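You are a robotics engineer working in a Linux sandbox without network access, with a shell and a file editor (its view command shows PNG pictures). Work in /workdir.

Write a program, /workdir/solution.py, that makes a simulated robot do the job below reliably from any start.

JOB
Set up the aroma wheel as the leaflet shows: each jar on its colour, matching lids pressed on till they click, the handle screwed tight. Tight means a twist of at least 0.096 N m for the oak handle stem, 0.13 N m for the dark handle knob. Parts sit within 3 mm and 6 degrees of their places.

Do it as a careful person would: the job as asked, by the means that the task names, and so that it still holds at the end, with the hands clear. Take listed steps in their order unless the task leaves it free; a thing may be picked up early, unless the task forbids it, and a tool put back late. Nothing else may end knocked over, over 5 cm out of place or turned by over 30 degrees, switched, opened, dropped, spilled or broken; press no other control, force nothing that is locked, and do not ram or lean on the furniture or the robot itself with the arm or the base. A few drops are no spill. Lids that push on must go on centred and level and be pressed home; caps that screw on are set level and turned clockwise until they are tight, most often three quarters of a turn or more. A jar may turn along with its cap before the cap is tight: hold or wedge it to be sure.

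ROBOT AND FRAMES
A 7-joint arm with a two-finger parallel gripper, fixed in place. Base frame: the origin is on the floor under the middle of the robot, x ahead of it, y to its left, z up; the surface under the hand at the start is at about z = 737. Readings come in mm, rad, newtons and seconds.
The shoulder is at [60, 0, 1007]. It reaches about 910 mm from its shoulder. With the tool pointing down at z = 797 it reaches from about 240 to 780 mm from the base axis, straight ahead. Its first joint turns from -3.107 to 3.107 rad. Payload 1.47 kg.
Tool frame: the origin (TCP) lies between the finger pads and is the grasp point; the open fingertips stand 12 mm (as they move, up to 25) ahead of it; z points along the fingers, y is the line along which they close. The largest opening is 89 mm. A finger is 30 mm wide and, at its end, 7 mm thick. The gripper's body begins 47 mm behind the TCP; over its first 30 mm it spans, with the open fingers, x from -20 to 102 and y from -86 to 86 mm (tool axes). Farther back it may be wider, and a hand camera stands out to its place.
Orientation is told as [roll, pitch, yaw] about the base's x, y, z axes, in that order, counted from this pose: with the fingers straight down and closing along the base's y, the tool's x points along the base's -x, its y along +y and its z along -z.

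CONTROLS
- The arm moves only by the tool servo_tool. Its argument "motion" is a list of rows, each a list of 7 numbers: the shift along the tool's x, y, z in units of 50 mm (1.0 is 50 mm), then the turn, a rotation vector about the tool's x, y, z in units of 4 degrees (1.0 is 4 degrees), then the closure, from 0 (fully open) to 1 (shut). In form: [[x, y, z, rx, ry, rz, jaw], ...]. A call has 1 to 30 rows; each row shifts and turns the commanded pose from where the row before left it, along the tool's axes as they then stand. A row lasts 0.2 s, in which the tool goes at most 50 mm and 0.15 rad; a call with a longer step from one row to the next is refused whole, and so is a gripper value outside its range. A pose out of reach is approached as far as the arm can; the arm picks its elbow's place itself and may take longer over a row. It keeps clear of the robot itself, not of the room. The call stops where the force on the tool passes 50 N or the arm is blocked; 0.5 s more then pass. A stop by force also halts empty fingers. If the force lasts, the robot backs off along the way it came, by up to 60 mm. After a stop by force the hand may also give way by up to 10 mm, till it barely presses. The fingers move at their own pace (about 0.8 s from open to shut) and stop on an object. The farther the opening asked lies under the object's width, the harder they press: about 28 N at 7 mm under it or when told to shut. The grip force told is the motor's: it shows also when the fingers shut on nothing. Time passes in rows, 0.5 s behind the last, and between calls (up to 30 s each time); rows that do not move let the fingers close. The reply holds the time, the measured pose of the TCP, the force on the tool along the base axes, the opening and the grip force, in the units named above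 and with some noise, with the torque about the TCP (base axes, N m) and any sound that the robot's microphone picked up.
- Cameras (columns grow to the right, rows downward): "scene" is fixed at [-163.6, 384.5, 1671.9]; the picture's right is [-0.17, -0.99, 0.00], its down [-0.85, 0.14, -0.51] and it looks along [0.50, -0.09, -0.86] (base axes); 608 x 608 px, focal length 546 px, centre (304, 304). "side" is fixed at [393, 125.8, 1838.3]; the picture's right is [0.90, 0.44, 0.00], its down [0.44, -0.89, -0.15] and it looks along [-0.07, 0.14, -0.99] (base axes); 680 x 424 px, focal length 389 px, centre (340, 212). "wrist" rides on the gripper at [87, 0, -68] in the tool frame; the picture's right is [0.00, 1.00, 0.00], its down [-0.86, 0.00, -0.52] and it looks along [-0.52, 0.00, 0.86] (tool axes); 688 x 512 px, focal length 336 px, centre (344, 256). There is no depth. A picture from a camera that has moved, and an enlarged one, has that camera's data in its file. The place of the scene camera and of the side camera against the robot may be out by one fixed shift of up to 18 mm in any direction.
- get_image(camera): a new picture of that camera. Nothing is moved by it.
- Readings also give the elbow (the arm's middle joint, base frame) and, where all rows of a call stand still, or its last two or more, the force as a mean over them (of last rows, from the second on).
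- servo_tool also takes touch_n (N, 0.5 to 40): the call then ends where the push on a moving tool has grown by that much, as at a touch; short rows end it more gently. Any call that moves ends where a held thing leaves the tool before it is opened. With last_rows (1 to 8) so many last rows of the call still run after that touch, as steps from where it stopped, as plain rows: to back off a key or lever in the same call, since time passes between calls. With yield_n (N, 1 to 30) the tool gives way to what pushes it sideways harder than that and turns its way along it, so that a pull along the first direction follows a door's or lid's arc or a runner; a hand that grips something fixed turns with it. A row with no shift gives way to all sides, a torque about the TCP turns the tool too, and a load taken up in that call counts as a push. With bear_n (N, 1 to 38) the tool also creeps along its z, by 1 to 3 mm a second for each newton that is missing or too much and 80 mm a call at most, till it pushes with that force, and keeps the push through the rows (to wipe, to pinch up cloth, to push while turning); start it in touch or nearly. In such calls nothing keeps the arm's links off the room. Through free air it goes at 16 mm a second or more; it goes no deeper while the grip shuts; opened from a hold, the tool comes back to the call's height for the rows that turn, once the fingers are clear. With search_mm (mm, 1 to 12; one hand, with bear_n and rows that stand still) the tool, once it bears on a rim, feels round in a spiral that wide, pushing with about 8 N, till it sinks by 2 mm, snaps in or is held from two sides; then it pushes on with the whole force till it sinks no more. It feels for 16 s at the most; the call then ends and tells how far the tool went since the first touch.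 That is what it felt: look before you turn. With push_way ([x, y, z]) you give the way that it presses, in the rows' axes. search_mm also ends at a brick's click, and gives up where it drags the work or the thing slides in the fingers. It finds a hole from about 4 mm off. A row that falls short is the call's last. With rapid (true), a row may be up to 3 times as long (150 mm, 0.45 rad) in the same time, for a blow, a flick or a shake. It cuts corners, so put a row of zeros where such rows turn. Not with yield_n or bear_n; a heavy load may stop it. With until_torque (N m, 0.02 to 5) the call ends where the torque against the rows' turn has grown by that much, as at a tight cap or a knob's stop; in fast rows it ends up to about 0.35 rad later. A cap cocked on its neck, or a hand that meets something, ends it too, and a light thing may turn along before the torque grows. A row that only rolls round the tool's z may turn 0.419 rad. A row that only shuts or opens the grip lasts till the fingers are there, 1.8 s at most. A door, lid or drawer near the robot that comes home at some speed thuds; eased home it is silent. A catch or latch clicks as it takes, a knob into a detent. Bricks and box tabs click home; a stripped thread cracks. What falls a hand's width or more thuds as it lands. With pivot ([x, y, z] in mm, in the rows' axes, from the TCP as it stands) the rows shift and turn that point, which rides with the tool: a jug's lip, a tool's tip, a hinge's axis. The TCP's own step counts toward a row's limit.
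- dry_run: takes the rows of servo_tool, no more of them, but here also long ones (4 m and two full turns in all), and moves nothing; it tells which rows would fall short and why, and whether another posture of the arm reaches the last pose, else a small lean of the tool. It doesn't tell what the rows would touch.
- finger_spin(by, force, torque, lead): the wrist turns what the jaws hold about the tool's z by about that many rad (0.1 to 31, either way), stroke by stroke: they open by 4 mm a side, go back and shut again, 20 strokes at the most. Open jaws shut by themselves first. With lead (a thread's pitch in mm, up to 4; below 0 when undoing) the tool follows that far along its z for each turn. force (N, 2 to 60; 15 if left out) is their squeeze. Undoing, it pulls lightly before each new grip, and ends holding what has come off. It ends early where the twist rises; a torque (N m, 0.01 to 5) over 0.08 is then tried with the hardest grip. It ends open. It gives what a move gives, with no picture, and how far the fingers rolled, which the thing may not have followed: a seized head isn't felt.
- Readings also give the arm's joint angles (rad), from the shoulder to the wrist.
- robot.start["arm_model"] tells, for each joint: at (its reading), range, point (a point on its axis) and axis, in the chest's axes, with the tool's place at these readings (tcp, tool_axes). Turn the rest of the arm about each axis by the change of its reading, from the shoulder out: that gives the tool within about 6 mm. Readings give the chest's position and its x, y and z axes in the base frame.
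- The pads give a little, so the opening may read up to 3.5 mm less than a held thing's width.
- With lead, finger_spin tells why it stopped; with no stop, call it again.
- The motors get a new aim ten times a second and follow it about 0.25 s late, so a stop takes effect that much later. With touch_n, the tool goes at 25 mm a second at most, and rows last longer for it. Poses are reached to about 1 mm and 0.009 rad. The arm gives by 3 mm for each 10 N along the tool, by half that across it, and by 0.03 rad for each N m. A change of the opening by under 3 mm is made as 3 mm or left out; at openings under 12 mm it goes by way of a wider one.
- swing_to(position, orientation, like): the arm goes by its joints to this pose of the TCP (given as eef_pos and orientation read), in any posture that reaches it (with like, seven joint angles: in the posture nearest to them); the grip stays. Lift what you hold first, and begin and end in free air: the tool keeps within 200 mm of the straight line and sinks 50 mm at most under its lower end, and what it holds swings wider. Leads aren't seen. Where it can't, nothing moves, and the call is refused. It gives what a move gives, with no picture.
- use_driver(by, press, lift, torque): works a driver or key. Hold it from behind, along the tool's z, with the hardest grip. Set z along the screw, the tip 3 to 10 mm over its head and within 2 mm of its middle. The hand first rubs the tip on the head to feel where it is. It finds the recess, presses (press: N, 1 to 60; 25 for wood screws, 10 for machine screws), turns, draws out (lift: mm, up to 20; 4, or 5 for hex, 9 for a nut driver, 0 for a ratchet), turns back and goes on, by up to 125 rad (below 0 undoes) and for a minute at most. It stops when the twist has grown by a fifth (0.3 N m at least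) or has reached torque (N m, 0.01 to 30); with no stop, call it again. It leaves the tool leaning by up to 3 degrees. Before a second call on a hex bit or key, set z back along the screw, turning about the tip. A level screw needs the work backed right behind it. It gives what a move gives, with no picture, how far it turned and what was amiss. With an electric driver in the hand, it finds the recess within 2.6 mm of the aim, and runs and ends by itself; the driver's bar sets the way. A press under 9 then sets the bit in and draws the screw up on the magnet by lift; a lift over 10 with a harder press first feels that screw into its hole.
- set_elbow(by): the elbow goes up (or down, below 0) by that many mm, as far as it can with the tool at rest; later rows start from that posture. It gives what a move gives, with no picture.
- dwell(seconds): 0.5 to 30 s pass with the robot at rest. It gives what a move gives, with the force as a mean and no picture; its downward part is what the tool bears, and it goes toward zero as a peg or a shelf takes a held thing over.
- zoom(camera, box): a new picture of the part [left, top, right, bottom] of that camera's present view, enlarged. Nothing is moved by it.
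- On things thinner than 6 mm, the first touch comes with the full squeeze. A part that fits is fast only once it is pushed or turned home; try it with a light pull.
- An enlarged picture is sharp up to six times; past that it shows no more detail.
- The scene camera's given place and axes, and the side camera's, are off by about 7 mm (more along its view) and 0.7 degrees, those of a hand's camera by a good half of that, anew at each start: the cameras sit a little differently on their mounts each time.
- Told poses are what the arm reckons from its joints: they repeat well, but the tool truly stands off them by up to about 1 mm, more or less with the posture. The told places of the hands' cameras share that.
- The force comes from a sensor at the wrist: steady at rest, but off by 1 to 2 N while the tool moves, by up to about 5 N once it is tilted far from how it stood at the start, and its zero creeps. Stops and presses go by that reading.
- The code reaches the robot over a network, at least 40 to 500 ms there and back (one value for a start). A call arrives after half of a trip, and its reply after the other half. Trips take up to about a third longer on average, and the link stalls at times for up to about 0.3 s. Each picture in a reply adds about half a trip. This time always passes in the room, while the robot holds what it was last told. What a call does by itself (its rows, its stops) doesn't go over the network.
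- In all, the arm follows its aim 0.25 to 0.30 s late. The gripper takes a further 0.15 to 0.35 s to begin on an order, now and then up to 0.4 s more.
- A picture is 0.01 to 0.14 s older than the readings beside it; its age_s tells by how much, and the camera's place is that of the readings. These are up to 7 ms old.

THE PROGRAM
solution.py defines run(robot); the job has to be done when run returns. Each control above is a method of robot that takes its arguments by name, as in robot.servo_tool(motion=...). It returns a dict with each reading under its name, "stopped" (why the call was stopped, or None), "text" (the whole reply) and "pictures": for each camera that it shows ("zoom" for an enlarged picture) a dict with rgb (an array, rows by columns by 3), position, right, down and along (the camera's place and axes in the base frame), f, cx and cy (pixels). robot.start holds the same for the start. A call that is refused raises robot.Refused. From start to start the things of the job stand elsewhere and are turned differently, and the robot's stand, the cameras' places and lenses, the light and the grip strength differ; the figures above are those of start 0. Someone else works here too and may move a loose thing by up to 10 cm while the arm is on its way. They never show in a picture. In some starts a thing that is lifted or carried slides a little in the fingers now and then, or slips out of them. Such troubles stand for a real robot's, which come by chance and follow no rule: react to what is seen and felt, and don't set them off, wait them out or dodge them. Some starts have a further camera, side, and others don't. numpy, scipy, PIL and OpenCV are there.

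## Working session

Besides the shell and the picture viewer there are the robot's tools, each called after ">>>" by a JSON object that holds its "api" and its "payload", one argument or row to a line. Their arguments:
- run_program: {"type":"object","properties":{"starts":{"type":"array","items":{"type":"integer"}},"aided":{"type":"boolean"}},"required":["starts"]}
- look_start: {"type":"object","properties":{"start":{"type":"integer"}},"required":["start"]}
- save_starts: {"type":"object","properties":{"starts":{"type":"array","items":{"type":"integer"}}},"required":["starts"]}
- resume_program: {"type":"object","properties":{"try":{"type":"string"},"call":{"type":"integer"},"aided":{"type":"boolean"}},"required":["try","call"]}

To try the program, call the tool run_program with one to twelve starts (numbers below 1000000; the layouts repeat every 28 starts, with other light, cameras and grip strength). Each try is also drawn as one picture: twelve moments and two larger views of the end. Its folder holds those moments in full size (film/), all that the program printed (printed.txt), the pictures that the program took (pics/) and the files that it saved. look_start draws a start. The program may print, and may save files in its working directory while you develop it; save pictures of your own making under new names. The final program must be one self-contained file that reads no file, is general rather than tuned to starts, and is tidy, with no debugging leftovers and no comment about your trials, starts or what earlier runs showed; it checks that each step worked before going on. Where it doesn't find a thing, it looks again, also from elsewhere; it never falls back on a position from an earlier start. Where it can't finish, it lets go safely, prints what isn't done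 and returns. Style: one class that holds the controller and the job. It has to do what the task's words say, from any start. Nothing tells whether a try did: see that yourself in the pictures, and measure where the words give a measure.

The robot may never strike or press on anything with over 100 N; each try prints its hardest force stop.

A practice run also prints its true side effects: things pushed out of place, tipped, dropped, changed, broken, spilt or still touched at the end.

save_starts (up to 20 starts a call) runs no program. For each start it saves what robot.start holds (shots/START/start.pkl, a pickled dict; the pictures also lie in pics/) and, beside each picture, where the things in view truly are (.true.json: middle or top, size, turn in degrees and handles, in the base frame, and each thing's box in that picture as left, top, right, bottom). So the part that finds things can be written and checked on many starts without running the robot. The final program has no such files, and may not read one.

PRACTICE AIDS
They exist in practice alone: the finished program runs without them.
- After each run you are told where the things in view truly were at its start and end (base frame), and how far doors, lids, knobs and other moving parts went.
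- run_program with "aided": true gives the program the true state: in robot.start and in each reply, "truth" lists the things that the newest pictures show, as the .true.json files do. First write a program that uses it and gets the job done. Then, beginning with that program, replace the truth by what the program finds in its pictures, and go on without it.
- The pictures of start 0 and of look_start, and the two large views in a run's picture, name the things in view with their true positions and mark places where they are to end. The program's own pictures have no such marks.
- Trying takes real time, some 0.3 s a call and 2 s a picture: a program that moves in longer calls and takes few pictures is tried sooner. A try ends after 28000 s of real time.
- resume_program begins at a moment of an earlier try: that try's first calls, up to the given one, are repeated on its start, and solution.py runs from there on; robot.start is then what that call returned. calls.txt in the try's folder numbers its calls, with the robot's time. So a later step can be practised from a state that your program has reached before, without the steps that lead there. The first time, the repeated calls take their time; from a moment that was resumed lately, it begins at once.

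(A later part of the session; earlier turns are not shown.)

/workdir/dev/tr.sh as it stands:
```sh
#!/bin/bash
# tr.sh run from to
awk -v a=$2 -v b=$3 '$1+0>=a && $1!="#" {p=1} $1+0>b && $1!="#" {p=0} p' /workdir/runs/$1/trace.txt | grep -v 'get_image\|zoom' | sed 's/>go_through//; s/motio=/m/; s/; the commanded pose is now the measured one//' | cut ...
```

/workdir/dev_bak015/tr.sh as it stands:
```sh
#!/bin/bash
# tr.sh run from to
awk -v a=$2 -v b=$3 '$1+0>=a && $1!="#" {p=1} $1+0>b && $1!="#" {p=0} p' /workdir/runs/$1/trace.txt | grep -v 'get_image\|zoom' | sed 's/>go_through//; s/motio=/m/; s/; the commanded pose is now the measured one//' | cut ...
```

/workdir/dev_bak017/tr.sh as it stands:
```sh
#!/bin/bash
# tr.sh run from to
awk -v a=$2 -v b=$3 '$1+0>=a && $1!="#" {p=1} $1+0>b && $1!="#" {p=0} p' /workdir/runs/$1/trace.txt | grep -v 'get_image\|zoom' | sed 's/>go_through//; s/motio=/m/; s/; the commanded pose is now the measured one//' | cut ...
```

>>> {"api": "run_program", "payload": {
  "starts": [100,101,102,103,104,105,106,107,108,109,110,111],
  "aided": true
}}

```text
start 100: the program ran to its end; ended at 1156 s after 525 calls; force stops 0; side effects: none; picture: runs/020_start100/film.png
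truly, at the start (base frame, mm): aroma wheel middle [546.0, 338.0, 764.0], turned 132.0 degrees; lemon aroma jar middle [327.0, 382.0, 771.0], turned 129.0 degrees; apple aroma jar middle [436.0, 508.0, 771.0], turned 45.0 degrees; peach aroma jar middle [246.0, 427.0, 771.0], turned -139.0 degrees; rose aroma jar middle [270.0, 617.0, 771.0], turned 129.0 degrees; cherry aroma jar middle [397.0, 460.0, 771.0], turned 1.0 degrees; plum aroma jar middle [314.0, 534.0, 771.0], turned -71.0 degrees; violet aroma jar middle [358.0, 272.0, 771.0], turned 55.0 degrees; vanilla aroma jar middle [398.0, 606.0, 771.0], turned 175.0 degrees; brass collar middle [648.0, 109.0, 750.0], turned 31.0 degrees; yellow jar lid middle [824.0, 203.0, 754.0], turned 89.0 degrees; green jar lid middle [693.0, -49.0, 754.0], turned 27.0 degrees; orange jar lid middle [767.0, 120.0, 754.0], turned 12.0 degrees; pink jar lid middle [789.0, 9.0, 754.0], turned 25.0 degrees; red jar lid middle [544.0, 52.0, 754.0], turned 39.0 degrees; purple jar lid middle [629.0, -24.0, 754.0], turned -155.0 degrees
truly, at the end (base frame, mm): aroma wheel middle [546.0, 338.0, 764.0], turned 132.0 degrees; lemon aroma jar middle [576.0, 403.0, 790.0], turned 139.0 degrees; apple aroma jar middle [522.0, 406.0, 790.0], turned 100.0 degrees; peach aroma jar middle [481.0, 369.0, 790.0], turned -56.0 degrees; rose aroma jar middle [479.0, 314.0, 790.0], turned -110.0 degrees; cherry aroma jar middle [516.0, 273.0, 790.0], turned -169.0 degrees; plum aroma jar middle [571.0, 270.0, 790.0], turned 154.0 degrees; violet aroma jar middle [611.0, 308.0, 790.0], turned -12.0 degrees; vanilla aroma jar middle [613.0, 363.0, 790.0], turned 134.0 degrees; brass collar middle [546.0, 338.0, 848.0], turned 48.0 degrees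; yellow jar lid middle [576.0, 403.0, 815.0], turned 139.0 degrees; green jar lid middle [522.0, 406.0, 815.0], turned 142.0 degrees; orange jar lid middle [481.0, 369.0, 815.0], turned 157.0 degrees; pink jar lid middle [479.0, 314.0, 815.0], turned -144.0 degrees; red jar lid middle [516.0, 273.0, 815.0], turned -80.0 degrees; purple jar lid middle [571.0, 270.0, 815.0], turned 136.0 degrees
525  The aroma wheel is set up.
525  real s 1817

start 101: the program ran to its end; ended at 1342 s after 609 calls; force stops 0; side effects: none; picture: runs/020_start101/film.png
truly, at the start (base frame, mm): aroma wheel middle [466.0, 411.0, 760.0], turned -51.0 degrees; lemon aroma jar middle [311.0, 791.0, 766.0], turned 146.0 degrees; apple aroma jar middle [140.0, 699.0, 766.0], turned 170.0 degrees; peach aroma jar middle [335.0, 605.0, 766.0], turned 169.0 degrees; rose aroma jar middle [303.0, 499.0, 766.0], turned -94.0 degrees; cherry aroma jar middle [413.0, 667.0, 766.0], turned 169.0 degrees; plum aroma jar middle [243.0, 571.0, 766.0], turned 162.0 degrees; violet aroma jar middle [372.0, 540.0, 766.0], turned -4.0 degrees; vanilla aroma jar middle [221.0, 470.0, 766.0], turned 161.0 degrees; brass collar middle [758.0, 316.0, 746.0], turned 31.0 degrees; yellow jar lid middle [705.0, 415.0, 749.0], turned -169.0 degrees; green jar lid middle [461.0, 198.0, 749.0], turned 78.0 degrees; orange jar lid middle [698.0, -1.0, 749.0], turned 118.0 degrees; pink jar lid middle [663.0, 115.0, 749.0], turned 66.0 degrees; red jar lid middle [698.0, 293.0, 749.0], turned 150.0 degrees; purple jar lid middle [587.0, 278.0, 749.0], turned 12.0 degrees
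truly, at the end (base frame, mm): aroma wheel middle [465.0, 411.0, 760.0], turned -51.0 degrees; lemon aroma jar middle [431.0, 348.0, 785.0], turned -69.0 degrees; apple aroma jar middle [487.0, 343.0, 785.0], turned 14.0 degrees; peach aroma jar middle [529.0, 378.0, 785.0], turned 74.0 degrees; rose aroma jar middle [534.0, 432.0, 785.0], turned -142.0 degrees; cherry aroma jar middle [499.0, 475.0, 785.0], turned 169.0 degrees; plum aroma jar middle [445.0, 480.0, 785.0], turned -163.0 degrees; violet aroma jar middle [402.0, 445.0, 785.0], turned 54.0 degrees; vanilla aroma jar middle [396.0, 390.0, 785.0], turned -78.0 degrees; brass collar middle [466.0, 412.0, 844.0], turned 46.0 degrees; yellow jar lid middle [431.0, 348.0, 811.0], turned 50.0 degrees; green jar lid middle [487.0, 343.0, 811.0], turned -21.0 degrees; orange jar lid middle [529.0, 378.0, 811.0], turned 90.0 degrees; pink jar lid middle [534.0, 432.0, 811.0], turned 71.0 degrees; red jar lid middle [499.0, 475.0, 811.0], turned -174.0 degrees; purple jar lid middle [445.0, 480.0, 811.0], turned 90.0 degrees
222 yellow jar stopped in row 6: the held thing left the tool
609  The aroma wheel is set up.
609  real s 1968

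start 102: the program ran to its end; ended at 1251 s after 517 calls; force stops 0; side effects: none; picture: runs/020_start102/film.png
truly, at the start (base frame, mm): aroma wheel middle [333.0, 377.0, 750.0], turned -49.0 degrees; lemon aroma jar middle [60.0, 469.0, 757.0], turned -116.0 degrees; apple aroma jar middle [86.0, 401.0, 757.0], turned -39.0 degrees; peach aroma jar middle [-36.0, 657.0, 757.0], turned -86.0 degrees; rose aroma jar middle [151.0, 437.0, 757.0], turned -153.0 degrees; cherry aroma jar middle [182.0, 704.0, 757.0], turned -29.0 degrees; plum aroma jar middle [156.0, 549.0, 757.0], turned -50.0 degrees; violet aroma jar middle [139.0, 809.0, 757.0], turned 37.0 degrees; vanilla aroma jar middle [280.0, 566.0, 757.0], turned -42.0 degrees; brass collar middle [560.0, 300.0, 736.0], turned -95.0 degrees; yellow jar lid middle [498.0, -12.0, 740.0], turned -150.0 degrees; green jar lid middle [485.0, 492.0, 740.0], turned 96.0 degrees; orange jar lid middle [501.0, 87.0, 740.0], turned -179.0 degrees; pink jar lid middle [641.0, 346.0, 740.0], turned 87.0 degrees; red jar lid middle [387.0, 187.0, 740.0], turned 84.0 degrees; purple jar lid middle [566.0, 401.0, 740.0], turned 155.0 degrees
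truly, at the end (base frame, mm): aroma wheel middle [333.0, 377.0, 750.0], turned -49.0 degrees; lemon aroma jar middle [300.0, 312.0, 776.0], turned 51.0 degrees; apple aroma jar middle [356.0, 308.0, 776.0], turned 162.0 degrees; peach aroma jar middle [398.0, 344.0, 776.0], turned 148.0 degrees; rose aroma jar middle [402.0, 400.0, 776.0], turned 152.0 degrees; cherry aroma jar middle [365.0, 440.0, 776.0], turned -46.0 degrees; plum aroma jar middle [311.0, 444.0, 776.0], turned -21.0 degrees; violet aroma jar middle [269.0, 409.0, 776.0], turned 124.0 degrees; vanilla aroma jar middle [265.0, 355.0, 776.0], turned 120.0 degrees; brass collar middle [333.0, 376.0, 835.0], turned -82.0 degrees; yellow jar lid middle [300.0, 312.0, 801.0], turned 110.0 degrees; green jar lid middle [356.0, 308.0, 801.0], turned -59.0 degrees; orange jar lid middle [398.0, 344.0, 801.0], turned 143.0 degrees; pink jar lid middle [402.0, 400.0, 801.0], turned 91.0 degrees; red jar lid middle [365.0, 440.0, 801.0], turned 117.0 degrees; purple jar lid middle [311.0, 444.0, 801.0], turned -117.0 degrees
517  The aroma wheel is set up.
517  real s 1878

start 103: the program ran to its end; ended at 1711 s after 844 calls; force stops 0; side effects: none; picture: runs/020_start103/film.png
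truly, at the start (base frame, mm): aroma wheel middle [397.0, 360.0, 756.0], turned -47.0 degrees; lemon aroma jar middle [432.0, 578.0, 762.0], turned -76.0 degrees; apple aroma jar middle [165.0, 505.0, 762.0], turned -11.0 degrees; peach aroma jar middle [252.0, 726.0, 762.0], turned 73.0 degrees; rose aroma jar middle [531.0, 493.0, 762.0], turned -85.0 degrees; cherry aroma jar middle [205.0, 420.0, 762.0], turned -42.0 degrees; plum aroma jar middle [221.0, 672.0, 762.0], turned -68.0 degrees; violet aroma jar middle [144.0, 448.0, 762.0], turned -47.0 degrees; vanilla aroma jar middle [19.0, 581.0, 762.0], turned 109.0 degrees; brass collar middle [561.0, 219.0, 742.0], turned 171.0 degrees; yellow jar lid middle [719.0, 305.0, 745.0], turned 33.0 degrees; green jar lid middle [689.0, 58.0, 745.0], turned -27.0 degrees; orange jar lid middle [484.0, 134.0, 745.0], turned -38.0 degrees; pink jar lid middle [528.0, 84.0, 745.0], turned 78.0 degrees; red jar lid middle [568.0, 32.0, 745.0], turned 18.0 degrees; purple jar lid middle [665.0, 409.0, 745.0], turned -7.0 degrees
truly, at the end (base frame, mm): aroma wheel middle [397.0, 360.0, 756.0], turned -47.0 degrees; lemon aroma jar middle [367.0, 296.0, 781.0], turned 116.0 degrees; apple aroma jar middle [422.0, 293.0, 781.0], turned -155.0 degrees; peach aroma jar middle [462.0, 330.0, 781.0], turned -27.0 degrees; rose aroma jar middle [465.0, 385.0, 781.0], turned -111.0 degrees; cherry aroma jar middle [428.0, 426.0, 781.0], turned -49.0 degrees; plum aroma jar middle [373.0, 428.0, 781.0], turned -34.0 degrees; violet aroma jar middle [332.0, 391.0, 781.0], turned 28.0 degrees; vanilla aroma jar middle [330.0, 336.0, 781.0], turned -146.0 degrees; brass collar middle [397.0, 360.0, 840.0], turned -171.0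 degrees; yellow jar lid middle [367.0, 296.0, 807.0], turned -103.0 degrees; green jar lid middle [422.0, 293.0, 807.0], turned -101.0 degrees; orange jar lid middle [462.0, 330.0, 807.0], turned -80.0 degrees; pink jar lid middle [465.0, 385.0, 807.0], turned 88.0 degrees; red jar lid middle [428.0, 426.0, 807.0], turned 79.0 degrees; purple jar lid middle [373.0, 428.0, 807.0], turned 69.0 degrees
262  the fingers missed the blue jar
286 blue jar stopped in row 2: the held thing left the tool
358  the fingers missed the blue jar
378  the fingers missed the blue jar
400  the fingers missed the blue jar
422 blue jar stopped in row 3: the held thing left the tool
467  the fingers missed the blue jar
844  The aroma wheel is set up.
844  real s 2304

start 104: the program ran to its end; ended at 1085 s after 503 calls; force stops 0; side effects: none; picture: runs/020_start104/film.png
truly, at the start (base frame, mm): aroma wheel middle [418.0, 242.0, 751.0], turned 27.0 degrees; lemon aroma jar middle [465.0, 510.0, 758.0], turned 20.0 degrees; apple aroma jar middle [171.0, 417.0, 758.0], turned -45.0 degrees; peach aroma jar middle [253.0, 615.0, 758.0], turned 16.0 degrees; rose aroma jar middle [262.0, 393.0, 758.0], turned -128.0 degrees; cherry aroma jar middle [497.0, 619.0, 758.0], turned 91.0 degrees; plum aroma jar middle [372.0, 531.0, 758.0], turned -52.0 degrees; violet aroma jar middle [179.0, 351.0, 758.0], turned -122.0 degrees; vanilla aroma jar middle [305.0, 460.0, 758.0], turned -28.0 degrees; brass collar middle [868.0, 166.0, 737.0], turned 116.0 degrees; yellow jar lid middle [640.0, -75.0, 741.0], turned -135.0 degrees; green jar lid middle [485.0, 37.0, 741.0], turned 157.0 degrees; orange jar lid middle [655.0, 109.0, 741.0], turned 42.0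 degrees; pink jar lid middle [711.0, 82.0, 741.0], turned 93.0 degrees; red jar lid middle [639.0, 321.0, 741.0], turned -113.0 degrees; purple jar lid middle [545.0, 65.0, 741.0], turned -51.0 degrees
truly, at the end (base frame, mm): aroma wheel middle [418.0, 242.0, 751.0], turned 27.0 degrees; lemon aroma jar middle [473.0, 196.0, 777.0], turned -72.0 degrees; apple aroma jar middle [490.0, 247.0, 777.0], turned -116.0 degrees; peach aroma jar middle [466.0, 297.0, 777.0], turned -8.0 degrees; rose aroma jar middle [414.0, 314.0, 777.0], turned -97.0 degrees; cherry aroma jar middle [364.0, 290.0, 777.0], turned 175.0 degrees; plum aroma jar middle [347.0, 238.0, 777.0], turned 74.0 degrees; violet aroma jar middle [372.0, 188.0, 777.0], turned 43.0 degrees; vanilla aroma jar middle [424.0, 171.0, 777.0], turned -175.0 degrees; brass collar middle [419.0, 242.0, 835.0], turned 165.0 degrees; yellow jar lid middle [473.0, 196.0, 802.0], turned -166.0 degrees; green jar lid middle [490.0, 247.0, 802.0], turned 156.0 degrees; orange jar lid middle [466.0, 297.0, 802.0], turned 80.0 degrees; pink jar lid middle [414.0, 314.0, 802.0], turned -179.0 degrees; red jar lid middle [364.0, 290.0, 802.0], turned -3.0 degrees; purple jar lid middle [347.0, 238.0, 802.0], turned 125.0 degrees
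503  The aroma wheel is set up.
503  real s 1682

start 105: the program ran to its end; ended at 1188 s after 576 calls; force stops 0; side effects: none; picture: runs/020_start105/film.png
truly, at the start (base frame, mm): aroma wheel middle [417.0, 399.0, 767.0], turned 132.0 degrees; lemon aroma jar middle [364.0, 709.0, 774.0], turned 162.0 degrees; apple aroma jar middle [206.0, 710.0, 774.0], turned -171.0 degrees; peach aroma jar middle [122.0, 537.0, 774.0], turned 157.0 degrees; rose aroma jar middle [312.0, 571.0, 774.0], turned 81.0 degrees; cherry aroma jar middle [283.0, 302.0, 774.0], turned -173.0 degrees; plum aroma jar middle [602.0, 478.0, 774.0], turned -39.0 degrees; violet aroma jar middle [401.0, 626.0, 774.0], turned 124.0 degrees; vanilla aroma jar middle [530.0, 549.0, 774.0], turned -41.0 degrees; brass collar middle [627.0, -36.0, 753.0], turned 54.0 degrees; yellow jar lid middle [586.0, 82.0, 757.0], turned -34.0 degrees; green jar lid middle [547.0, 292.0, 757.0], turned 36.0 degrees; orange jar lid middle [585.0, 194.0, 757.0], turned 146.0 degrees; pink jar lid middle [379.0, 209.0, 757.0], turned -45.0 degrees; red jar lid middle [817.0, 152.0, 757.0], turned 98.0 degrees; purple jar lid middle [751.0, 122.0, 757.0], turned -25.0 degrees
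truly, at the end (base frame, mm): aroma wheel middle [417.0, 399.0, 767.0], turned 132.0 degrees; lemon aroma jar middle [448.0, 464.0, 793.0], turned 144.0 degrees; apple aroma jar middle [393.0, 466.0, 793.0], turned -139.0 degrees; peach aroma jar middle [352.0, 431.0, 793.0], turned -132.0 degrees; rose aroma jar middle [350.0, 375.0, 793.0], turned -144.0 degrees; cherry aroma jar middle [386.0, 334.0, 793.0], turned 25.0 degrees; plum aroma jar middle [442.0, 332.0, 793.0], turned -151.0 degrees; violet aroma jar middle [483.0, 369.0, 793.0], turned 37.0 degrees; vanilla aroma jar middle [485.0, 423.0, 793.0], turned -71.0 degrees; brass collar middle [418.0, 400.0, 852.0], turned 106.0 degrees; yellow jar lid middle [448.0, 464.0, 818.0], turned 22.0 degrees; green jar lid middle [393.0, 466.0, 818.0], turned 122.0 degrees; orange jar lid middle [352.0, 431.0, 818.0], turned -81.0 degrees; pink jar lid middle [350.0, 375.0, 818.0], turned 121.0 degrees; red jar lid middle [386.0, 334.0, 818.0], turned -25.0 degrees; purple jar lid middle [442.0, 332.0, 818.0], turned -106.0 degrees
576  The aroma wheel is set up.
576  real s 1710

start 106: the program ran to its end; ended at 1121 s after 529 calls; force stops 0; side effects: none; picture: runs/020_start106/film.png
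truly, at the start (base frame, mm): aroma wheel middle [399.0, 421.0, 753.0], turned -37.0 degrees; lemon aroma jar middle [25.0, 563.0, 760.0], turned -153.0 degrees; apple aroma jar middle [162.0, 562.0, 760.0], turned 116.0 degrees; peach aroma jar middle [179.0, 380.0, 760.0], turned 55.0 degrees; rose aroma jar middle [289.0, 625.0, 760.0], turned 130.0 degrees; cherry aroma jar middle [185.0, 777.0, 760.0], turned -148.0 degrees; plum aroma jar middle [230.0, 314.0, 760.0], turned 16.0 degrees; violet aroma jar middle [235.0, 588.0, 760.0], turned 54.0 degrees; vanilla aroma jar middle [185.0, 495.0, 760.0], turned -13.0 degrees; brass collar middle [657.0, 366.0, 739.0], turned -60.0 degrees; yellow jar lid middle [539.0, 332.0, 743.0], turned 27.0 degrees; green jar lid middle [664.0, 79.0, 743.0], turned -100.0 degrees; orange jar lid middle [599.0, 246.0, 743.0], turned -49.0 degrees; pink jar lid middle [728.0, 423.0, 743.0], turned 102.0 degrees; red jar lid middle [406.0, 196.0, 743.0], turned 24.0 degrees; purple jar lid middle [649.0, 471.0, 743.0], turned -89.0 degrees
truly, at the end (base frame, mm): aroma wheel middle [399.0, 421.0, 753.0], turned -37.0 degrees; lemon aroma jar middle [381.0, 352.0, 779.0], turned 10.0 degrees; apple aroma jar middle [435.0, 360.0, 779.0], turned -22.0 degrees; peach aroma jar middle [469.0, 403.0, 779.0], turned -32.0 degrees; rose aroma jar middle [460.0, 457.0, 779.0], turned 91.0 degrees; cherry aroma jar middle [416.0, 490.0, 779.0], turned -137.0 degrees; plum aroma jar middle [363.0, 483.0, 779.0], turned 75.0 degrees; violet aroma jar middle [329.0, 440.0, 779.0], turned 145.0 degrees; vanilla aroma jar middle [336.0, 384.0, 779.0], turned 125.0 degrees; brass collar middle [398.0, 422.0, 838.0], turned -46.0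 degrees; yellow jar lid middle [381.0, 352.0, 804.0], turned -104.0 degrees; green jar lid middle [435.0, 360.0, 804.0], turned -166.0 degrees; orange jar lid middle [469.0, 403.0, 804.0], turned -89.0 degrees; pink jar lid middle [460.0, 457.0, 804.0], turned 112.0 degrees; red jar lid middle [416.0, 490.0, 804.0], turned 69.0 degrees; purple jar lid middle [363.0, 483.0, 804.0], turned -12.0 degrees
529  The aroma wheel is set up.
529  real s 1668

start 107: the program ran to its end; ended at 1115 s after 529 calls; force stops 0; side effects: none; picture: runs/020_start107/film.png
truly, at the start (base frame, mm): aroma wheel middle [497.0, 340.0, 764.0], turned -42.0 degrees; lemon aroma jar middle [353.0, 547.0, 770.0], turned 85.0 degrees; apple aroma jar middle [381.0, 463.0, 770.0], turned 168.0 degrees; peach aroma jar middle [420.0, 519.0, 770.0], turned 124.0 degrees; rose aroma jar middle [429.0, 151.0, 770.0], turned 167.0 degrees; cherry aroma jar middle [275.0, 517.0, 770.0], turned 30.0 degrees; plum aroma jar middle [208.0, 479.0, 770.0], turned 42.0 degrees; violet aroma jar middle [378.0, 223.0, 770.0], turned 21.0 degrees; vanilla aroma jar middle [228.0, 396.0, 770.0], turned -35.0 degrees; brass collar middle [676.0, 134.0, 750.0], turned 42.0 degrees; yellow jar lid middle [617.0, 186.0, 753.0], turned 142.0 degrees; green jar lid middle [694.0, 262.0, 753.0], turned -125.0 degrees; orange jar lid middle [767.0, 272.0, 753.0], turned 141.0 degrees; pink jar lid middle [643.0, 15.0, 753.0], turned -7.0 degrees; red jar lid middle [566.0, 148.0, 753.0], turned 38.0 degrees; purple jar lid middle [847.0, 236.0, 753.0], turned 10.0 degrees
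truly, at the end (base frame, mm): aroma wheel middle [497.0, 340.0, 764.0], turned -42.0 degrees; lemon aroma jar middle [471.0, 272.0, 789.0], turned -81.0 degrees; apple aroma jar middle [527.0, 275.0, 789.0], turned 48.0 degrees; peach aroma jar middle [565.0, 316.0, 789.0], turned 50.0 degrees; rose aroma jar middle [561.0, 370.0, 789.0], turned 170.0 degrees; cherry aroma jar middle [522.0, 407.0, 789.0], turned 33.0 degrees; plum aroma jar middle [467.0, 405.0, 789.0], turned 84.0 degrees; violet aroma jar middle [429.0, 365.0, 789.0], turned 145.0 degrees; vanilla aroma jar middle [432.0, 310.0, 789.0], turned 93.0 degrees; brass collar middle [497.0, 340.0, 848.0], turned 63.0 degrees; yellow jar lid middle [471.0, 272.0, 814.0], turned 13.0 degrees; green jar lid middle [527.0, 275.0, 814.0], turned 148.0 degrees; orange jar lid middle [565.0, 316.0, 814.0], turned 102.0 degrees; pink jar lid middle [561.0, 370.0, 814.0], turned 16.0 degrees; red jar lid middle [522.0, 407.0, 814.0], turned 92.0 degrees; purple jar lid middle [467.0, 405.0, 814.0], turned 127.0 degrees
529  The aroma wheel is set up.
529  real s 1780

start 108: the program ran to its end; ended at 1287 s after 503 calls; force stops 0; side effects: none; picture: runs/020_start108/film.png
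truly, at the start (base frame, mm): aroma wheel middle [419.0, 224.0, 760.0], turned -45.0 degrees; lemon aroma jar middle [491.0, 391.0, 766.0], turned -79.0 degrees; apple aroma jar middle [368.0, 494.0, 766.0], turned -78.0 degrees; peach aroma jar middle [218.0, 634.0, 766.0], turned -95.0 degrees; rose aroma jar middle [238.0, 396.0, 766.0], turned 123.0 degrees; cherry aroma jar middle [449.0, 448.0, 766.0], turned -169.0 degrees; plum aroma jar middle [585.0, 335.0, 766.0], turned -25.0 degrees; violet aroma jar middle [238.0, 311.0, 766.0], turned 80.0 degrees; vanilla aroma jar middle [153.0, 402.0, 766.0], turned -66.0 degrees; brass collar middle [811.0, 212.0, 746.0], turned 0.0 degrees; yellow jar lid middle [701.0, -160.0, 749.0], turned 119.0 degrees; green jar lid middle [459.0, 13.0, 749.0], turned -65.0 degrees; orange jar lid middle [613.0, 189.0, 749.0], turned 147.0 degrees; pink jar lid middle [634.0, 65.0, 749.0], turned 48.0 degrees; red jar lid middle [707.0, 36.0, 749.0], turned 98.0 degrees; purple jar lid middle [657.0, 134.0, 749.0], turned 134.0 degrees
truly, at the end (base frame, mm): aroma wheel middle [419.0, 224.0, 760.0], turned -45.0 degrees; lemon aroma jar middle [391.0, 157.0, 785.0], turned 127.0 degrees; apple aroma jar middle [447.0, 157.0, 785.0], turned 156.0 degrees; peach aroma jar middle [486.0, 196.0, 785.0], turned 167.0 degrees; rose aroma jar middle [487.0, 251.0, 785.0], turned 79.0 degrees; cherry aroma jar middle [447.0, 290.0, 785.0], turned -151.0 degrees; plum aroma jar middle [393.0, 291.0, 785.0], turned 55.0 degrees; violet aroma jar middle [353.0, 252.0, 785.0], turned 178.0 degrees; vanilla aroma jar middle [353.0, 197.0, 785.0], turned 46.0 degrees; brass collar middle [420.0, 224.0, 844.0], turned -8.0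 degrees; yellow jar lid middle [391.0, 157.0, 810.0], turned 20.0 degrees; green jar lid middle [447.0, 157.0, 810.0], turned -135.0 degrees; orange jar lid middle [486.0, 196.0, 810.0], turned 105.0 degrees; pink jar lid middle [487.0, 251.0, 810.0], turned 63.0 degrees; red jar lid middle [447.0, 290.0, 810.0], turned 161.0 degrees; purple jar lid middle [393.0, 291.0, 810.0], turned -126.0 degrees
503  The aroma wheel is set up.
503  real s 1811

start 109: the program ran to its end; ended at 1168 s after 495 calls; force stops 0; side effects: none; picture: runs/020_start109/film.png
truly, at the start (base frame, mm): aroma wheel middle [464.0, 92.0, 754.0], turned -91.0 degrees; lemon aroma jar middle [555.0, 308.0, 760.0], turned -178.0 degrees; apple aroma jar middle [545.0, 409.0, 760.0], turned -127.0 degrees; peach aroma jar middle [716.0, 335.0, 760.0], turned 87.0 degrees; rose aroma jar middle [350.0, 300.0, 760.0], turned 166.0 degrees; cherry aroma jar middle [671.0, 278.0, 760.0], turned 139.0 degrees; plum aroma jar middle [355.0, 417.0, 760.0], turned 31.0 degrees; violet aroma jar middle [431.0, 410.0, 760.0], turned 39.0 degrees; vanilla aroma jar middle [638.0, 173.0, 760.0], turned 163.0 degrees; brass collar middle [468.0, -334.0, 740.0], turned -84.0 degrees; yellow jar lid middle [366.0, -239.0, 743.0], turned -150.0 degrees; green jar lid middle [608.0, -147.0, 743.0], turned 107.0 degrees; orange jar lid middle [565.0, -298.0, 743.0], turned 39.0 degrees; pink jar lid middle [502.0, -69.0, 743.0], turned 71.0 degrees; red jar lid middle [392.0, -309.0, 743.0], turned -176.0 degrees; purple jar lid middle [304.0, 9.0, 743.0], turned -19.0 degrees
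truly, at the end (base frame, mm): aroma wheel middle [464.0, 92.0, 754.0], turned -91.0 degrees; lemon aroma jar middle [398.0, 66.0, 779.0], turned 7.0 degrees; apple aroma jar middle [436.0, 26.0, 779.0], turned 80.0 degrees; peach aroma jar middle [491.0, 26.0, 779.0], turned -7.0 degrees; rose aroma jar middle [529.0, 64.0, 779.0], turned 96.0 degrees; cherry aroma jar middle [530.0, 119.0, 779.0], turned 144.0 degrees; plum aroma jar middle [491.0, 159.0, 779.0], turned 44.0 degrees; violet aroma jar middle [438.0, 159.0, 779.0], turned 101.0 degrees; vanilla aroma jar middle [398.0, 121.0, 779.0], turned -93.0 degrees; brass collar middle [464.0, 92.0, 838.0], turned -37.0 degrees; yellow jar lid middle [398.0, 66.0, 805.0], turned 104.0 degrees; green jar lid middle [436.0, 26.0, 805.0], turned 10.0 degrees; orange jar lid middle [491.0, 26.0, 805.0], turned 2.0 degrees; pink jar lid middle [529.0, 64.0, 805.0], turned 64.0 degrees; red jar lid middle [530.0, 119.0, 805.0], turned -112.0 degrees; purple jar lid middle [491.0, 159.0, 805.0], turned -73.0 degrees
495  The aroma wheel is set up.
495  real s 1741

start 110: the program ran to its end; ended at 1245 s after 588 calls; force stops 0; side effects: none; picture: runs/020_start110/film.png
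truly, at the start (base frame, mm): aroma wheel middle [436.0, 342.0, 754.0], turned -43.0 degrees; lemon aroma jar middle [397.0, 575.0, 761.0], turned 17.0 degrees; apple aroma jar middle [120.0, 611.0, 761.0], turned 101.0 degrees; peach aroma jar middle [92.0, 512.0, 761.0], turned 146.0 degrees; rose aroma jar middle [205.0, 507.0, 761.0], turned 17.0 degrees; cherry aroma jar middle [177.0, 652.0, 761.0], turned -124.0 degrees; plum aroma jar middle [307.0, 444.0, 761.0], turned 30.0 degrees; violet aroma jar middle [301.0, 514.0, 761.0], turned -128.0 degrees; vanilla aroma jar middle [214.0, 309.0, 761.0], turned 152.0 degrees; brass collar middle [403.0, 125.0, 740.0], turned -2.0 degrees; yellow jar lid middle [733.0, -23.0, 744.0], turned 158.0 degrees; green jar lid middle [551.0, 173.0, 744.0], turned -62.0 degrees; orange jar lid middle [293.0, 229.0, 744.0], turned 129.0 degrees; pink jar lid middle [668.0, 232.0, 744.0], turned -163.0 degrees; red jar lid middle [557.0, 449.0, 744.0], turned -134.0 degrees; purple jar lid middle [675.0, 79.0, 744.0], turned 150.0 degrees
truly, at the end (base frame, mm): aroma wheel middle [435.0, 342.0, 754.0], turned -43.0 degrees; lemon aroma jar middle [411.0, 275.0, 780.0], turned -154.0 degrees; apple aroma jar middle [465.0, 277.0, 780.0], turned -53.0 degrees; peach aroma jar middle [503.0, 317.0, 780.0], turned 41.0 degrees; rose aroma jar middle [501.0, 371.0, 780.0], turned 117.0 degrees; cherry aroma jar middle [460.0, 409.0, 780.0], turned -134.0 degrees; plum aroma jar middle [406.0, 408.0, 780.0], turned 83.0 degrees; violet aroma jar middle [368.0, 368.0, 780.0], turned -34.0 degrees; vanilla aroma jar middle [369.0, 312.0, 780.0], turned -72.0 degrees; brass collar middle [434.0, 342.0, 838.0], turned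 -108.0 degrees; yellow jar lid middle [411.0, 275.0, 805.0], turned 50.0 degrees; green jar lid middle [465.0, 277.0, 805.0], turned -146.0 degrees; orange jar lid middle [503.0, 317.0, 805.0], turned 64.0 degrees; pink jar lid middle [501.0, 371.0, 805.0], turned -160.0 degrees; red jar lid middle [460.0, 409.0, 805.0], turned -153.0 degrees; purple jar lid middle [406.0, 408.0, 805.0], turned -107.0 degrees
144 pink jar stopped in row 5: the held thing left the tool
588  The aroma wheel is set up.
588  real s 1821

start 111: the program ran to its end; ended at 1174 s after 575 calls; force stops 0; side effects: none; picture: runs/020_start111/film.png
truly, at the start (base frame, mm): aroma wheel middle [473.0, 420.0, 751.0], turned -137.0 degrees; lemon aroma jar middle [143.0, 554.0, 758.0], turned 166.0 degrees; apple aroma jar middle [146.0, 671.0, 758.0], turned -41.0 degrees; peach aroma jar middle [188.0, 764.0, 758.0], turned -149.0 degrees; rose aroma jar middle [342.0, 650.0, 758.0], turned 14.0 degrees; cherry aroma jar middle [315.0, 550.0, 758.0], turned 60.0 degrees; plum aroma jar middle [342.0, 312.0, 758.0], turned -36.0 degrees; violet aroma jar middle [469.0, 643.0, 758.0], turned 38.0 degrees; vanilla aroma jar middle [351.0, 749.0, 758.0], turned -129.0 degrees; brass collar middle [673.0, 348.0, 737.0], turned -20.0 degrees; yellow jar lid middle [578.0, 106.0, 741.0], turned -135.0 degrees; green jar lid middle [625.0, 202.0, 741.0], turned 117.0 degrees; orange jar lid middle [664.0, 154.0, 741.0], turned -89.0 degrees; pink jar lid middle [730.0, 256.0, 741.0], turned -129.0 degrees; red jar lid middle [507.0, 154.0, 741.0], turned 134.0 degrees; purple jar lid middle [423.0, 202.0, 741.0], turned -21.0 degrees
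truly, at the end (base frame, mm): aroma wheel middle [473.0, 420.0, 751.0], turned -137.0 degrees; lemon aroma jar middle [407.0, 450.0, 777.0], turned -118.0 degrees; apple aroma jar middle [406.0, 395.0, 777.0], turned 77.0 degrees; peach aroma jar middle [443.0, 354.0, 777.0], turned 19.0 degrees; rose aroma jar middle [499.0, 354.0, 777.0], turned -121.0 degrees; cherry aroma jar middle [539.0, 391.0, 777.0], turned -28.0 degrees; plum aroma jar middle [539.0, 446.0, 777.0], turned -62.0 degrees; violet aroma jar middle [502.0, 486.0, 777.0], turned 47.0 degrees; vanilla aroma jar middle [448.0, 488.0, 777.0], turned -87.0 degrees; brass collar middle [472.0, 421.0, 836.0], turned -9.0 degrees; yellow jar lid middle [407.0, 450.0, 802.0], turned 10.0 degrees; green jar lid middle [406.0, 395.0, 802.0], turned -62.0 degrees; orange jar lid middle [443.0, 354.0, 802.0], turned 160.0 degrees; pink jar lid middle [499.0, 354.0, 802.0], turned 141.0 degrees; red jar lid middle [539.0, 391.0, 802.0], turned 91.0 degrees; purple jar lid middle [539.0, 446.0, 802.0], turned -30.0 degrees
575  The aroma wheel is set up.
575  real s 1820
```

```bash
cd /workdir && dev/tr.sh 020_start103 250 400 175 | grep -v 'look_at\|wheel True\|# views' | head -60; python3 dev/events.py 020_start103 | cut -c1-140
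```

```text
  # settle blue jar [414.73 105.89 786.83] [ 0.  0. -1.] | 1.45/0.66[ 0.  0. -1.] 1.12/0.64[-0.55 -0.84  0.  ] 1.11/0.57[0.36 0.93 0.  ] 
257 arrive>travel  m15 735.2 [406.0,82.6,832.2] [-0.6,0.7,-0.1] [-0.13,-0.08,-0.1] 49.9 0.0 [1.2,-1.6,-0.3,0.2,-1.3] 
  # find blue jar True 1.00 0.40 [414.73 105.89 786.83] [ 0.  0. -1.]  [1. 0.]
259 reach_for>move  m2 736.5 [404.7,83.1,823.9] [-0.4,0.8,-0.1] [-0.14,-0.06,-0.09] 49.9 0.1 [1.2,-1.6,-0.3,0.2,-1.3] 
260 pick>reach_for>feel  m12 touch=6 739.5 [404.8,82.9,766.4] [-0.7,0.6,-0.1] [-0.13,-0.1,-0.13] 49.9 0.2 [1.5,-2.0,-0.3,0.1,-1.5] 
261 take_upright>pick>grip  m1 741.5 [405.0,82.7,767.0] [-0.5,0.6,0.3] [-0.14,-0.06,-0.11] 19.6 0.1 [1.5,-2.0,-0.3,0.1,-1.5] stopped in row 1: the held thing left the tool
262 take_upright>pick>grip  m1 742.8 [405.1,82.9,766.8] [-0.6,0.8,-0.3] [-0.13,-0.09,-0.12] 46.4 0.0 [1.5,-2.0,-0.3,0.1,-1.5] 
  # PRINT Trying again: the fingers missed the blue jar
263 rise>move  m3 744.0 [404.5,82.6,806.7] [-0.7,0.7,-0.2] [-0.11,-0.09,-0.12] 46.4 0.1 [1.3,-1.7,-0.3,0.2,-1.4] 
264 straighten_arm>travel  m15 747.6 [478.0,100.8,1066.8] [-0.6,0.7,0.2] [-0.1,-0.1,-0.01] 14.3 0.1 [0.9,-0.6,-0.1,1.4,0.1] 
  # stock blue jar 0.89 0.71 None [419.5  114.72 786.83] [ 0.  0. -1.]
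  # settle blue jar [419.88 113.85 786.83] [ 0.  0. -1.] | 1.48/0.68[ 0.  0. -1.] 1.03/0.58[ 0.6 -0.8  0. ] 1.02/0.55[-0.36 -0.93  0.  ] 
279 arrive>travel  m15 774.3 [411.7,90.5,832.3] [-0.8,0.7,-0.2] [-0.13,-0.11,-0.13] 50.4 0.0 [1.3,-1.5,0.2,0.2,-1.7] 
  # find blue jar True 1.00 0.39 [419.88 113.85 786.83] [ 0.  0. -1.]  [1. 0.]
281 reach_for>move  m2 775.6 [411.6,90.2,824.4] [-1.0,1.0,-0.5] [-0.14,-0.15,-0.16] 50.4 0.1 [1.3,-1.5,0.2,0.2,-1.7] 
282 pick>reach_for>feel  m12 touch=6 778.6 [411.3,89.9,767.0] [-0.8,0.9,-0.3] [-0.13,-0.12,-0.14] 50.4 0.1 [1.6,-1.9,0.2,0.0,-1.8] 
283 take_upright>pick>grip  m1 780.6 [411.4,90.1,767.8] [-1.1,1.0,2.1] [-0.14,-0.15,-0.16] 27.5 17.8 [1.6,-1.9,0.2,0.1,-1.8] 
  # gripped blue jar [-3.1  -1.51 -3.2 ] 0.43
286 arrive>travel  m20 782.2 [411.2,90.2,817.4] [-1.0,0.8,-0.6] [-0.09,-0.16,-0.16] 19.6 0.0 [1.3,-1.6,0.2,0.2,-1.7] stopped in row 2: the held thing left the tool
  # PRINT Trying again: stopped in row 2: the held thing left the tool
287 rise>move  m4 783.7 [410.8,90.3,856.8] [-0.9,1.0,-0.6] [-0.12,-0.14,-0.14] 22.9 0.1 [1.1,-1.3,0.2,0.3,-1.6] 
288 straighten_arm>travel  m15 787.3 [476.4,107.3,1066.7] [-0.6,1.0,-0.1] [-0.15,-0.11,-0.02] 13.6 0.0 [0.6,-0.3,-0.1,1.4,0.1] 
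  # stock blue jar 0.90 0.78 None [436.55 139.05 786.83] [ 0.  0. -1.]
  # settle blue jar [438.05 137.18 786.83] [ 0.  0. -1.] | 1.32/0.69[ 0.  0. -1.] 1.17/0.66[1.   0.02 0.  ] 1.17/0.64[ 0.84 -0.54  0.  ] 
303 arrive>travel  m15 814.1 [417.4,150.9,832.1] [-0.3,1.1,-0.5] [-0.13,-0.1,-0.09] 49.5 0.0 [0.1,0.6,-1.3,0.7,2.4] 
  # find blue jar True 1.00 0.43 [438.05 137.18 786.83] [ 0.  0. -1.]  [1. 0.]
305 reach_for>move  m2 815.4 [417.1,150.6,824.5] [-0.6,0.8,-0.3] [-0.1,-0.1,-0.06] 49.5 0.1 [0.1,0.6,-1.4,0.8,2.4] 
306 pick>reach_for>feel  m12 touch=6 818.5 [416.8,150.0,767.3] [-0.4,1.1,0.2] [-0.1,-0.03,-0.09] 49.5 0.0 [0.1,0.6,-1.6,0.9,2.7] 
307 take_upright>pick>grip  m1 820.1 [416.7,149.9,767.3] [-0.4,1.0,0.2] [-0.09,-0.04,-0.08] 31.7 22.9 [0.1,0.6,-1.6,0.9,2.7] 
  # gripped blue jar [ 2.98 -2.62  3.05] 0.32
310 arrive>travel  m26 826.8 [555.7,226.8,828.4] [-0.2,1.2,0.2] [-0.06,-0.06,0.0] 31.7 22.3 [0.3,0.6,-1.0,1.7,-0.5] 
  # held jar [-3.05  0.59 -3.14] 0.0 0.35
313 set_down>move  m3 828.6 [555.9,226.2,798.5] [-0.1,0.8,0.3] [0.0,-0.04,-0.01] 31.7 22.3 [0.3,0.6,-1.0,1.7,-0.5] 
314 take_upright>set_down>feel  m28 touch=4 832.0 [555.5,226.9,776.5] [-0.5,0.8,0.7] [-0.05,-0.06,0.02] 31.7 22.5 [0.3,0.6,-1.0,1.6,-0.5] stopped in row 13: touch
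  # set down -1.2 [ 0.04 -1.    0.  ]
315 set_down>release>grip  m1 833.2 [555.5,226.9,776.5] [-0.3,1.0,0.1] [-0.05,-0.06,0.02] 52.4 0.2 [0.3,0.6,-1.0,1.6,-0.5] 
316 rise>move  m3 834.5 [555.8,227.2,801.3] [-0.2,0.6,0.2] [-0.01,-0.06,0.0] 52.4 0.2 [0.3,0.6,-1.0,1.7,-0.5] 
317 straighten_arm>travel  m17 838.6 [450.9,179.6,1067.7] [-0.5,1.1,-0.1] [-0.16,-0.09,-0.01] 14.3 0.0 [-0.3,0.6,0.1,1.4,-0.1] 
  # settle blue jar [556.3  196.13 752.83] [-0.06  1.    0.  ] | 1.16/0.48[-0.06  1.    0.  ] 1.13/0.61[ 0.  0. -1.] 0.97/0.46[1.   0.09 0.  ] 
328 arrive>travel  m18 859.2 [555.1,224.4,833.7] [-0.3,0.8,0.1] [-0.04,-0.05,0.01] 46.4 0.0 [0.6,0.0,-0.5,1.3,-0.8] 
  # find blue jar True 0.00 0.00 [556.3  196.13 752.83] [-0.06  1.    0.  ]  [0.78 0.13]
330 reach_for>move  m2 860.5 [554.7,225.2,825.1] [-0.5,0.7,-0.3] [-0.07,-0.08,0.04] 46.4 0.0 [0.6,0.0,-0.6,1.3,-0.7] 
331 pick>reach_for>feel  m12 touch=6 863.6 [554.9,224.9,767.7] [-0.6,0.8,0.0] [-0.07,-0.1,0.03] 46.4 0.0 [0.6,0.0,-0.6,1.2,-0.7] 
332 take_upright>pick>grip  m1 865.0 [554.9,224.8,767.7] [-0.5,0.8,0.1] [-0.06,-0.1,0.04] 33.7 25.9 [0.6,0.0,-0.6,1.2,-0.7] 
  # gripped blue jar [-1.17  2.76  0.82] 0.39
335 arrive>travel  m20 870.1 [561.5,207.1,815.6] [-0.6,1.1,-0.5] [-0.12,-0.06,-0.04] 33.7 26.0 [-0.3,0.5,0.7,1.1,-2.3] 
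  # held jar [ 1.23  1.31 -0.86] 0.0 0.33
338 set_down>move  m3 872.0 [561.4,206.3,785.1] [-1.1,0.9,-0.5] [-0.11,-0.12,-0.1] 33.7 26.0 [-0.3,0.5,0.7,1.1,-2.3] 
339 take_upright>set_down>feel  m28 touch=4 875.3 [562.1,206.3,765.5] [-1.3,0.7,0.3] [-0.08,-0.1,-0.09] 33.7 25.8 [-0.3,0.4,0.7,1.1,-2.3] stopped in row 13: touch
  # set down -0.0 [-0.  0.  1.]
340 set_down>release>grip  m1 876.8 [562.1,206.3,765.5] [-1.0,0.9,-0.5] [-0.09,-0.11,-0.09] 53.7 0.0 [-0.3,0.4,0.7,1.1,-2.3] 
341 rise>move  m3 878.0 [561.4,206.4,790.2] [-1.0,0.8,-0.4] [-0.09,-0.11,-0.1] 53.7 0.1 [-0.3,0.5,0.7,1.1,-2.3] 
342 straighten_arm>travel  m20 882.7 [458.1,162.7,1066.8] [-0.6,1.0,-0.5] [-0.15,-0.09,-0.02] 13.6 0.1 [-0.1,0.4,0.1,1.4,-0.1] 
  # settle blue jar [558.37 219.08 786.83] [ 0.  0. -1.] | 1.29/0.74[ 0.  0. -1.] 1.14/0.57[0.43 0.9  0.  ] 1.11/0.56[ 0.96 -0.29  0.  ] 
353 arrive>travel  m14 902.8 [552.6,195.2,832.5] [-0.9,0.8,-0.5] [-0.1,-0.12,-0.14] 49.5 0.1 [0.6,-0.5,1.4,0.9,-2.3] 
  # find blue jar True 0.98 0.41 [558.37 219.08 786.83] [ 0.  0. -1.]  [1. 0.]
355 reach_for>move  m2 904.0 [551.9,194.3,823.9] [-0.9,1.0,-0.2] [-0.16,-0.11,-0.12] 49.5 0.1 [0.6,-0.5,1.4,0.9,-2.3] 
356 pick>reach_for>feel  m12 touch=6 907.1 [552.1,194.0,767.6] [-1.0,0.9,-0.5] [-0.11,-0.13,-0.14] 49.5 0.0 [0.5,-0.4,1.6,0.9,-2.4] 
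357 take_upright>pick>grip  m1 908.6 [552.2,194.1,767.7] [-1.0,1.0,-0.5] [-0.12,-0.13,-0.14] 21.6 0.2 [0.6,-0.4,1.6,0.9,-2.4] 
358 take_upright>pick>grip  m1 909.8 [552.2,194.0,767.7] [-1.0,1.0,-0.6] [-0.12,-0.14,-0.15] 45.5 0.1 [0.6,-0.4,1.6,0.9,-2.4] 
020_start103 844
  slip 286 blue jar arrive row 2: from [411.  90.] at [411.2,90.2,817.4] -> None
  slip 422 blue jar arrive row 3: from [557. 218.] at [556.6,218.2,833.2] -> None
```

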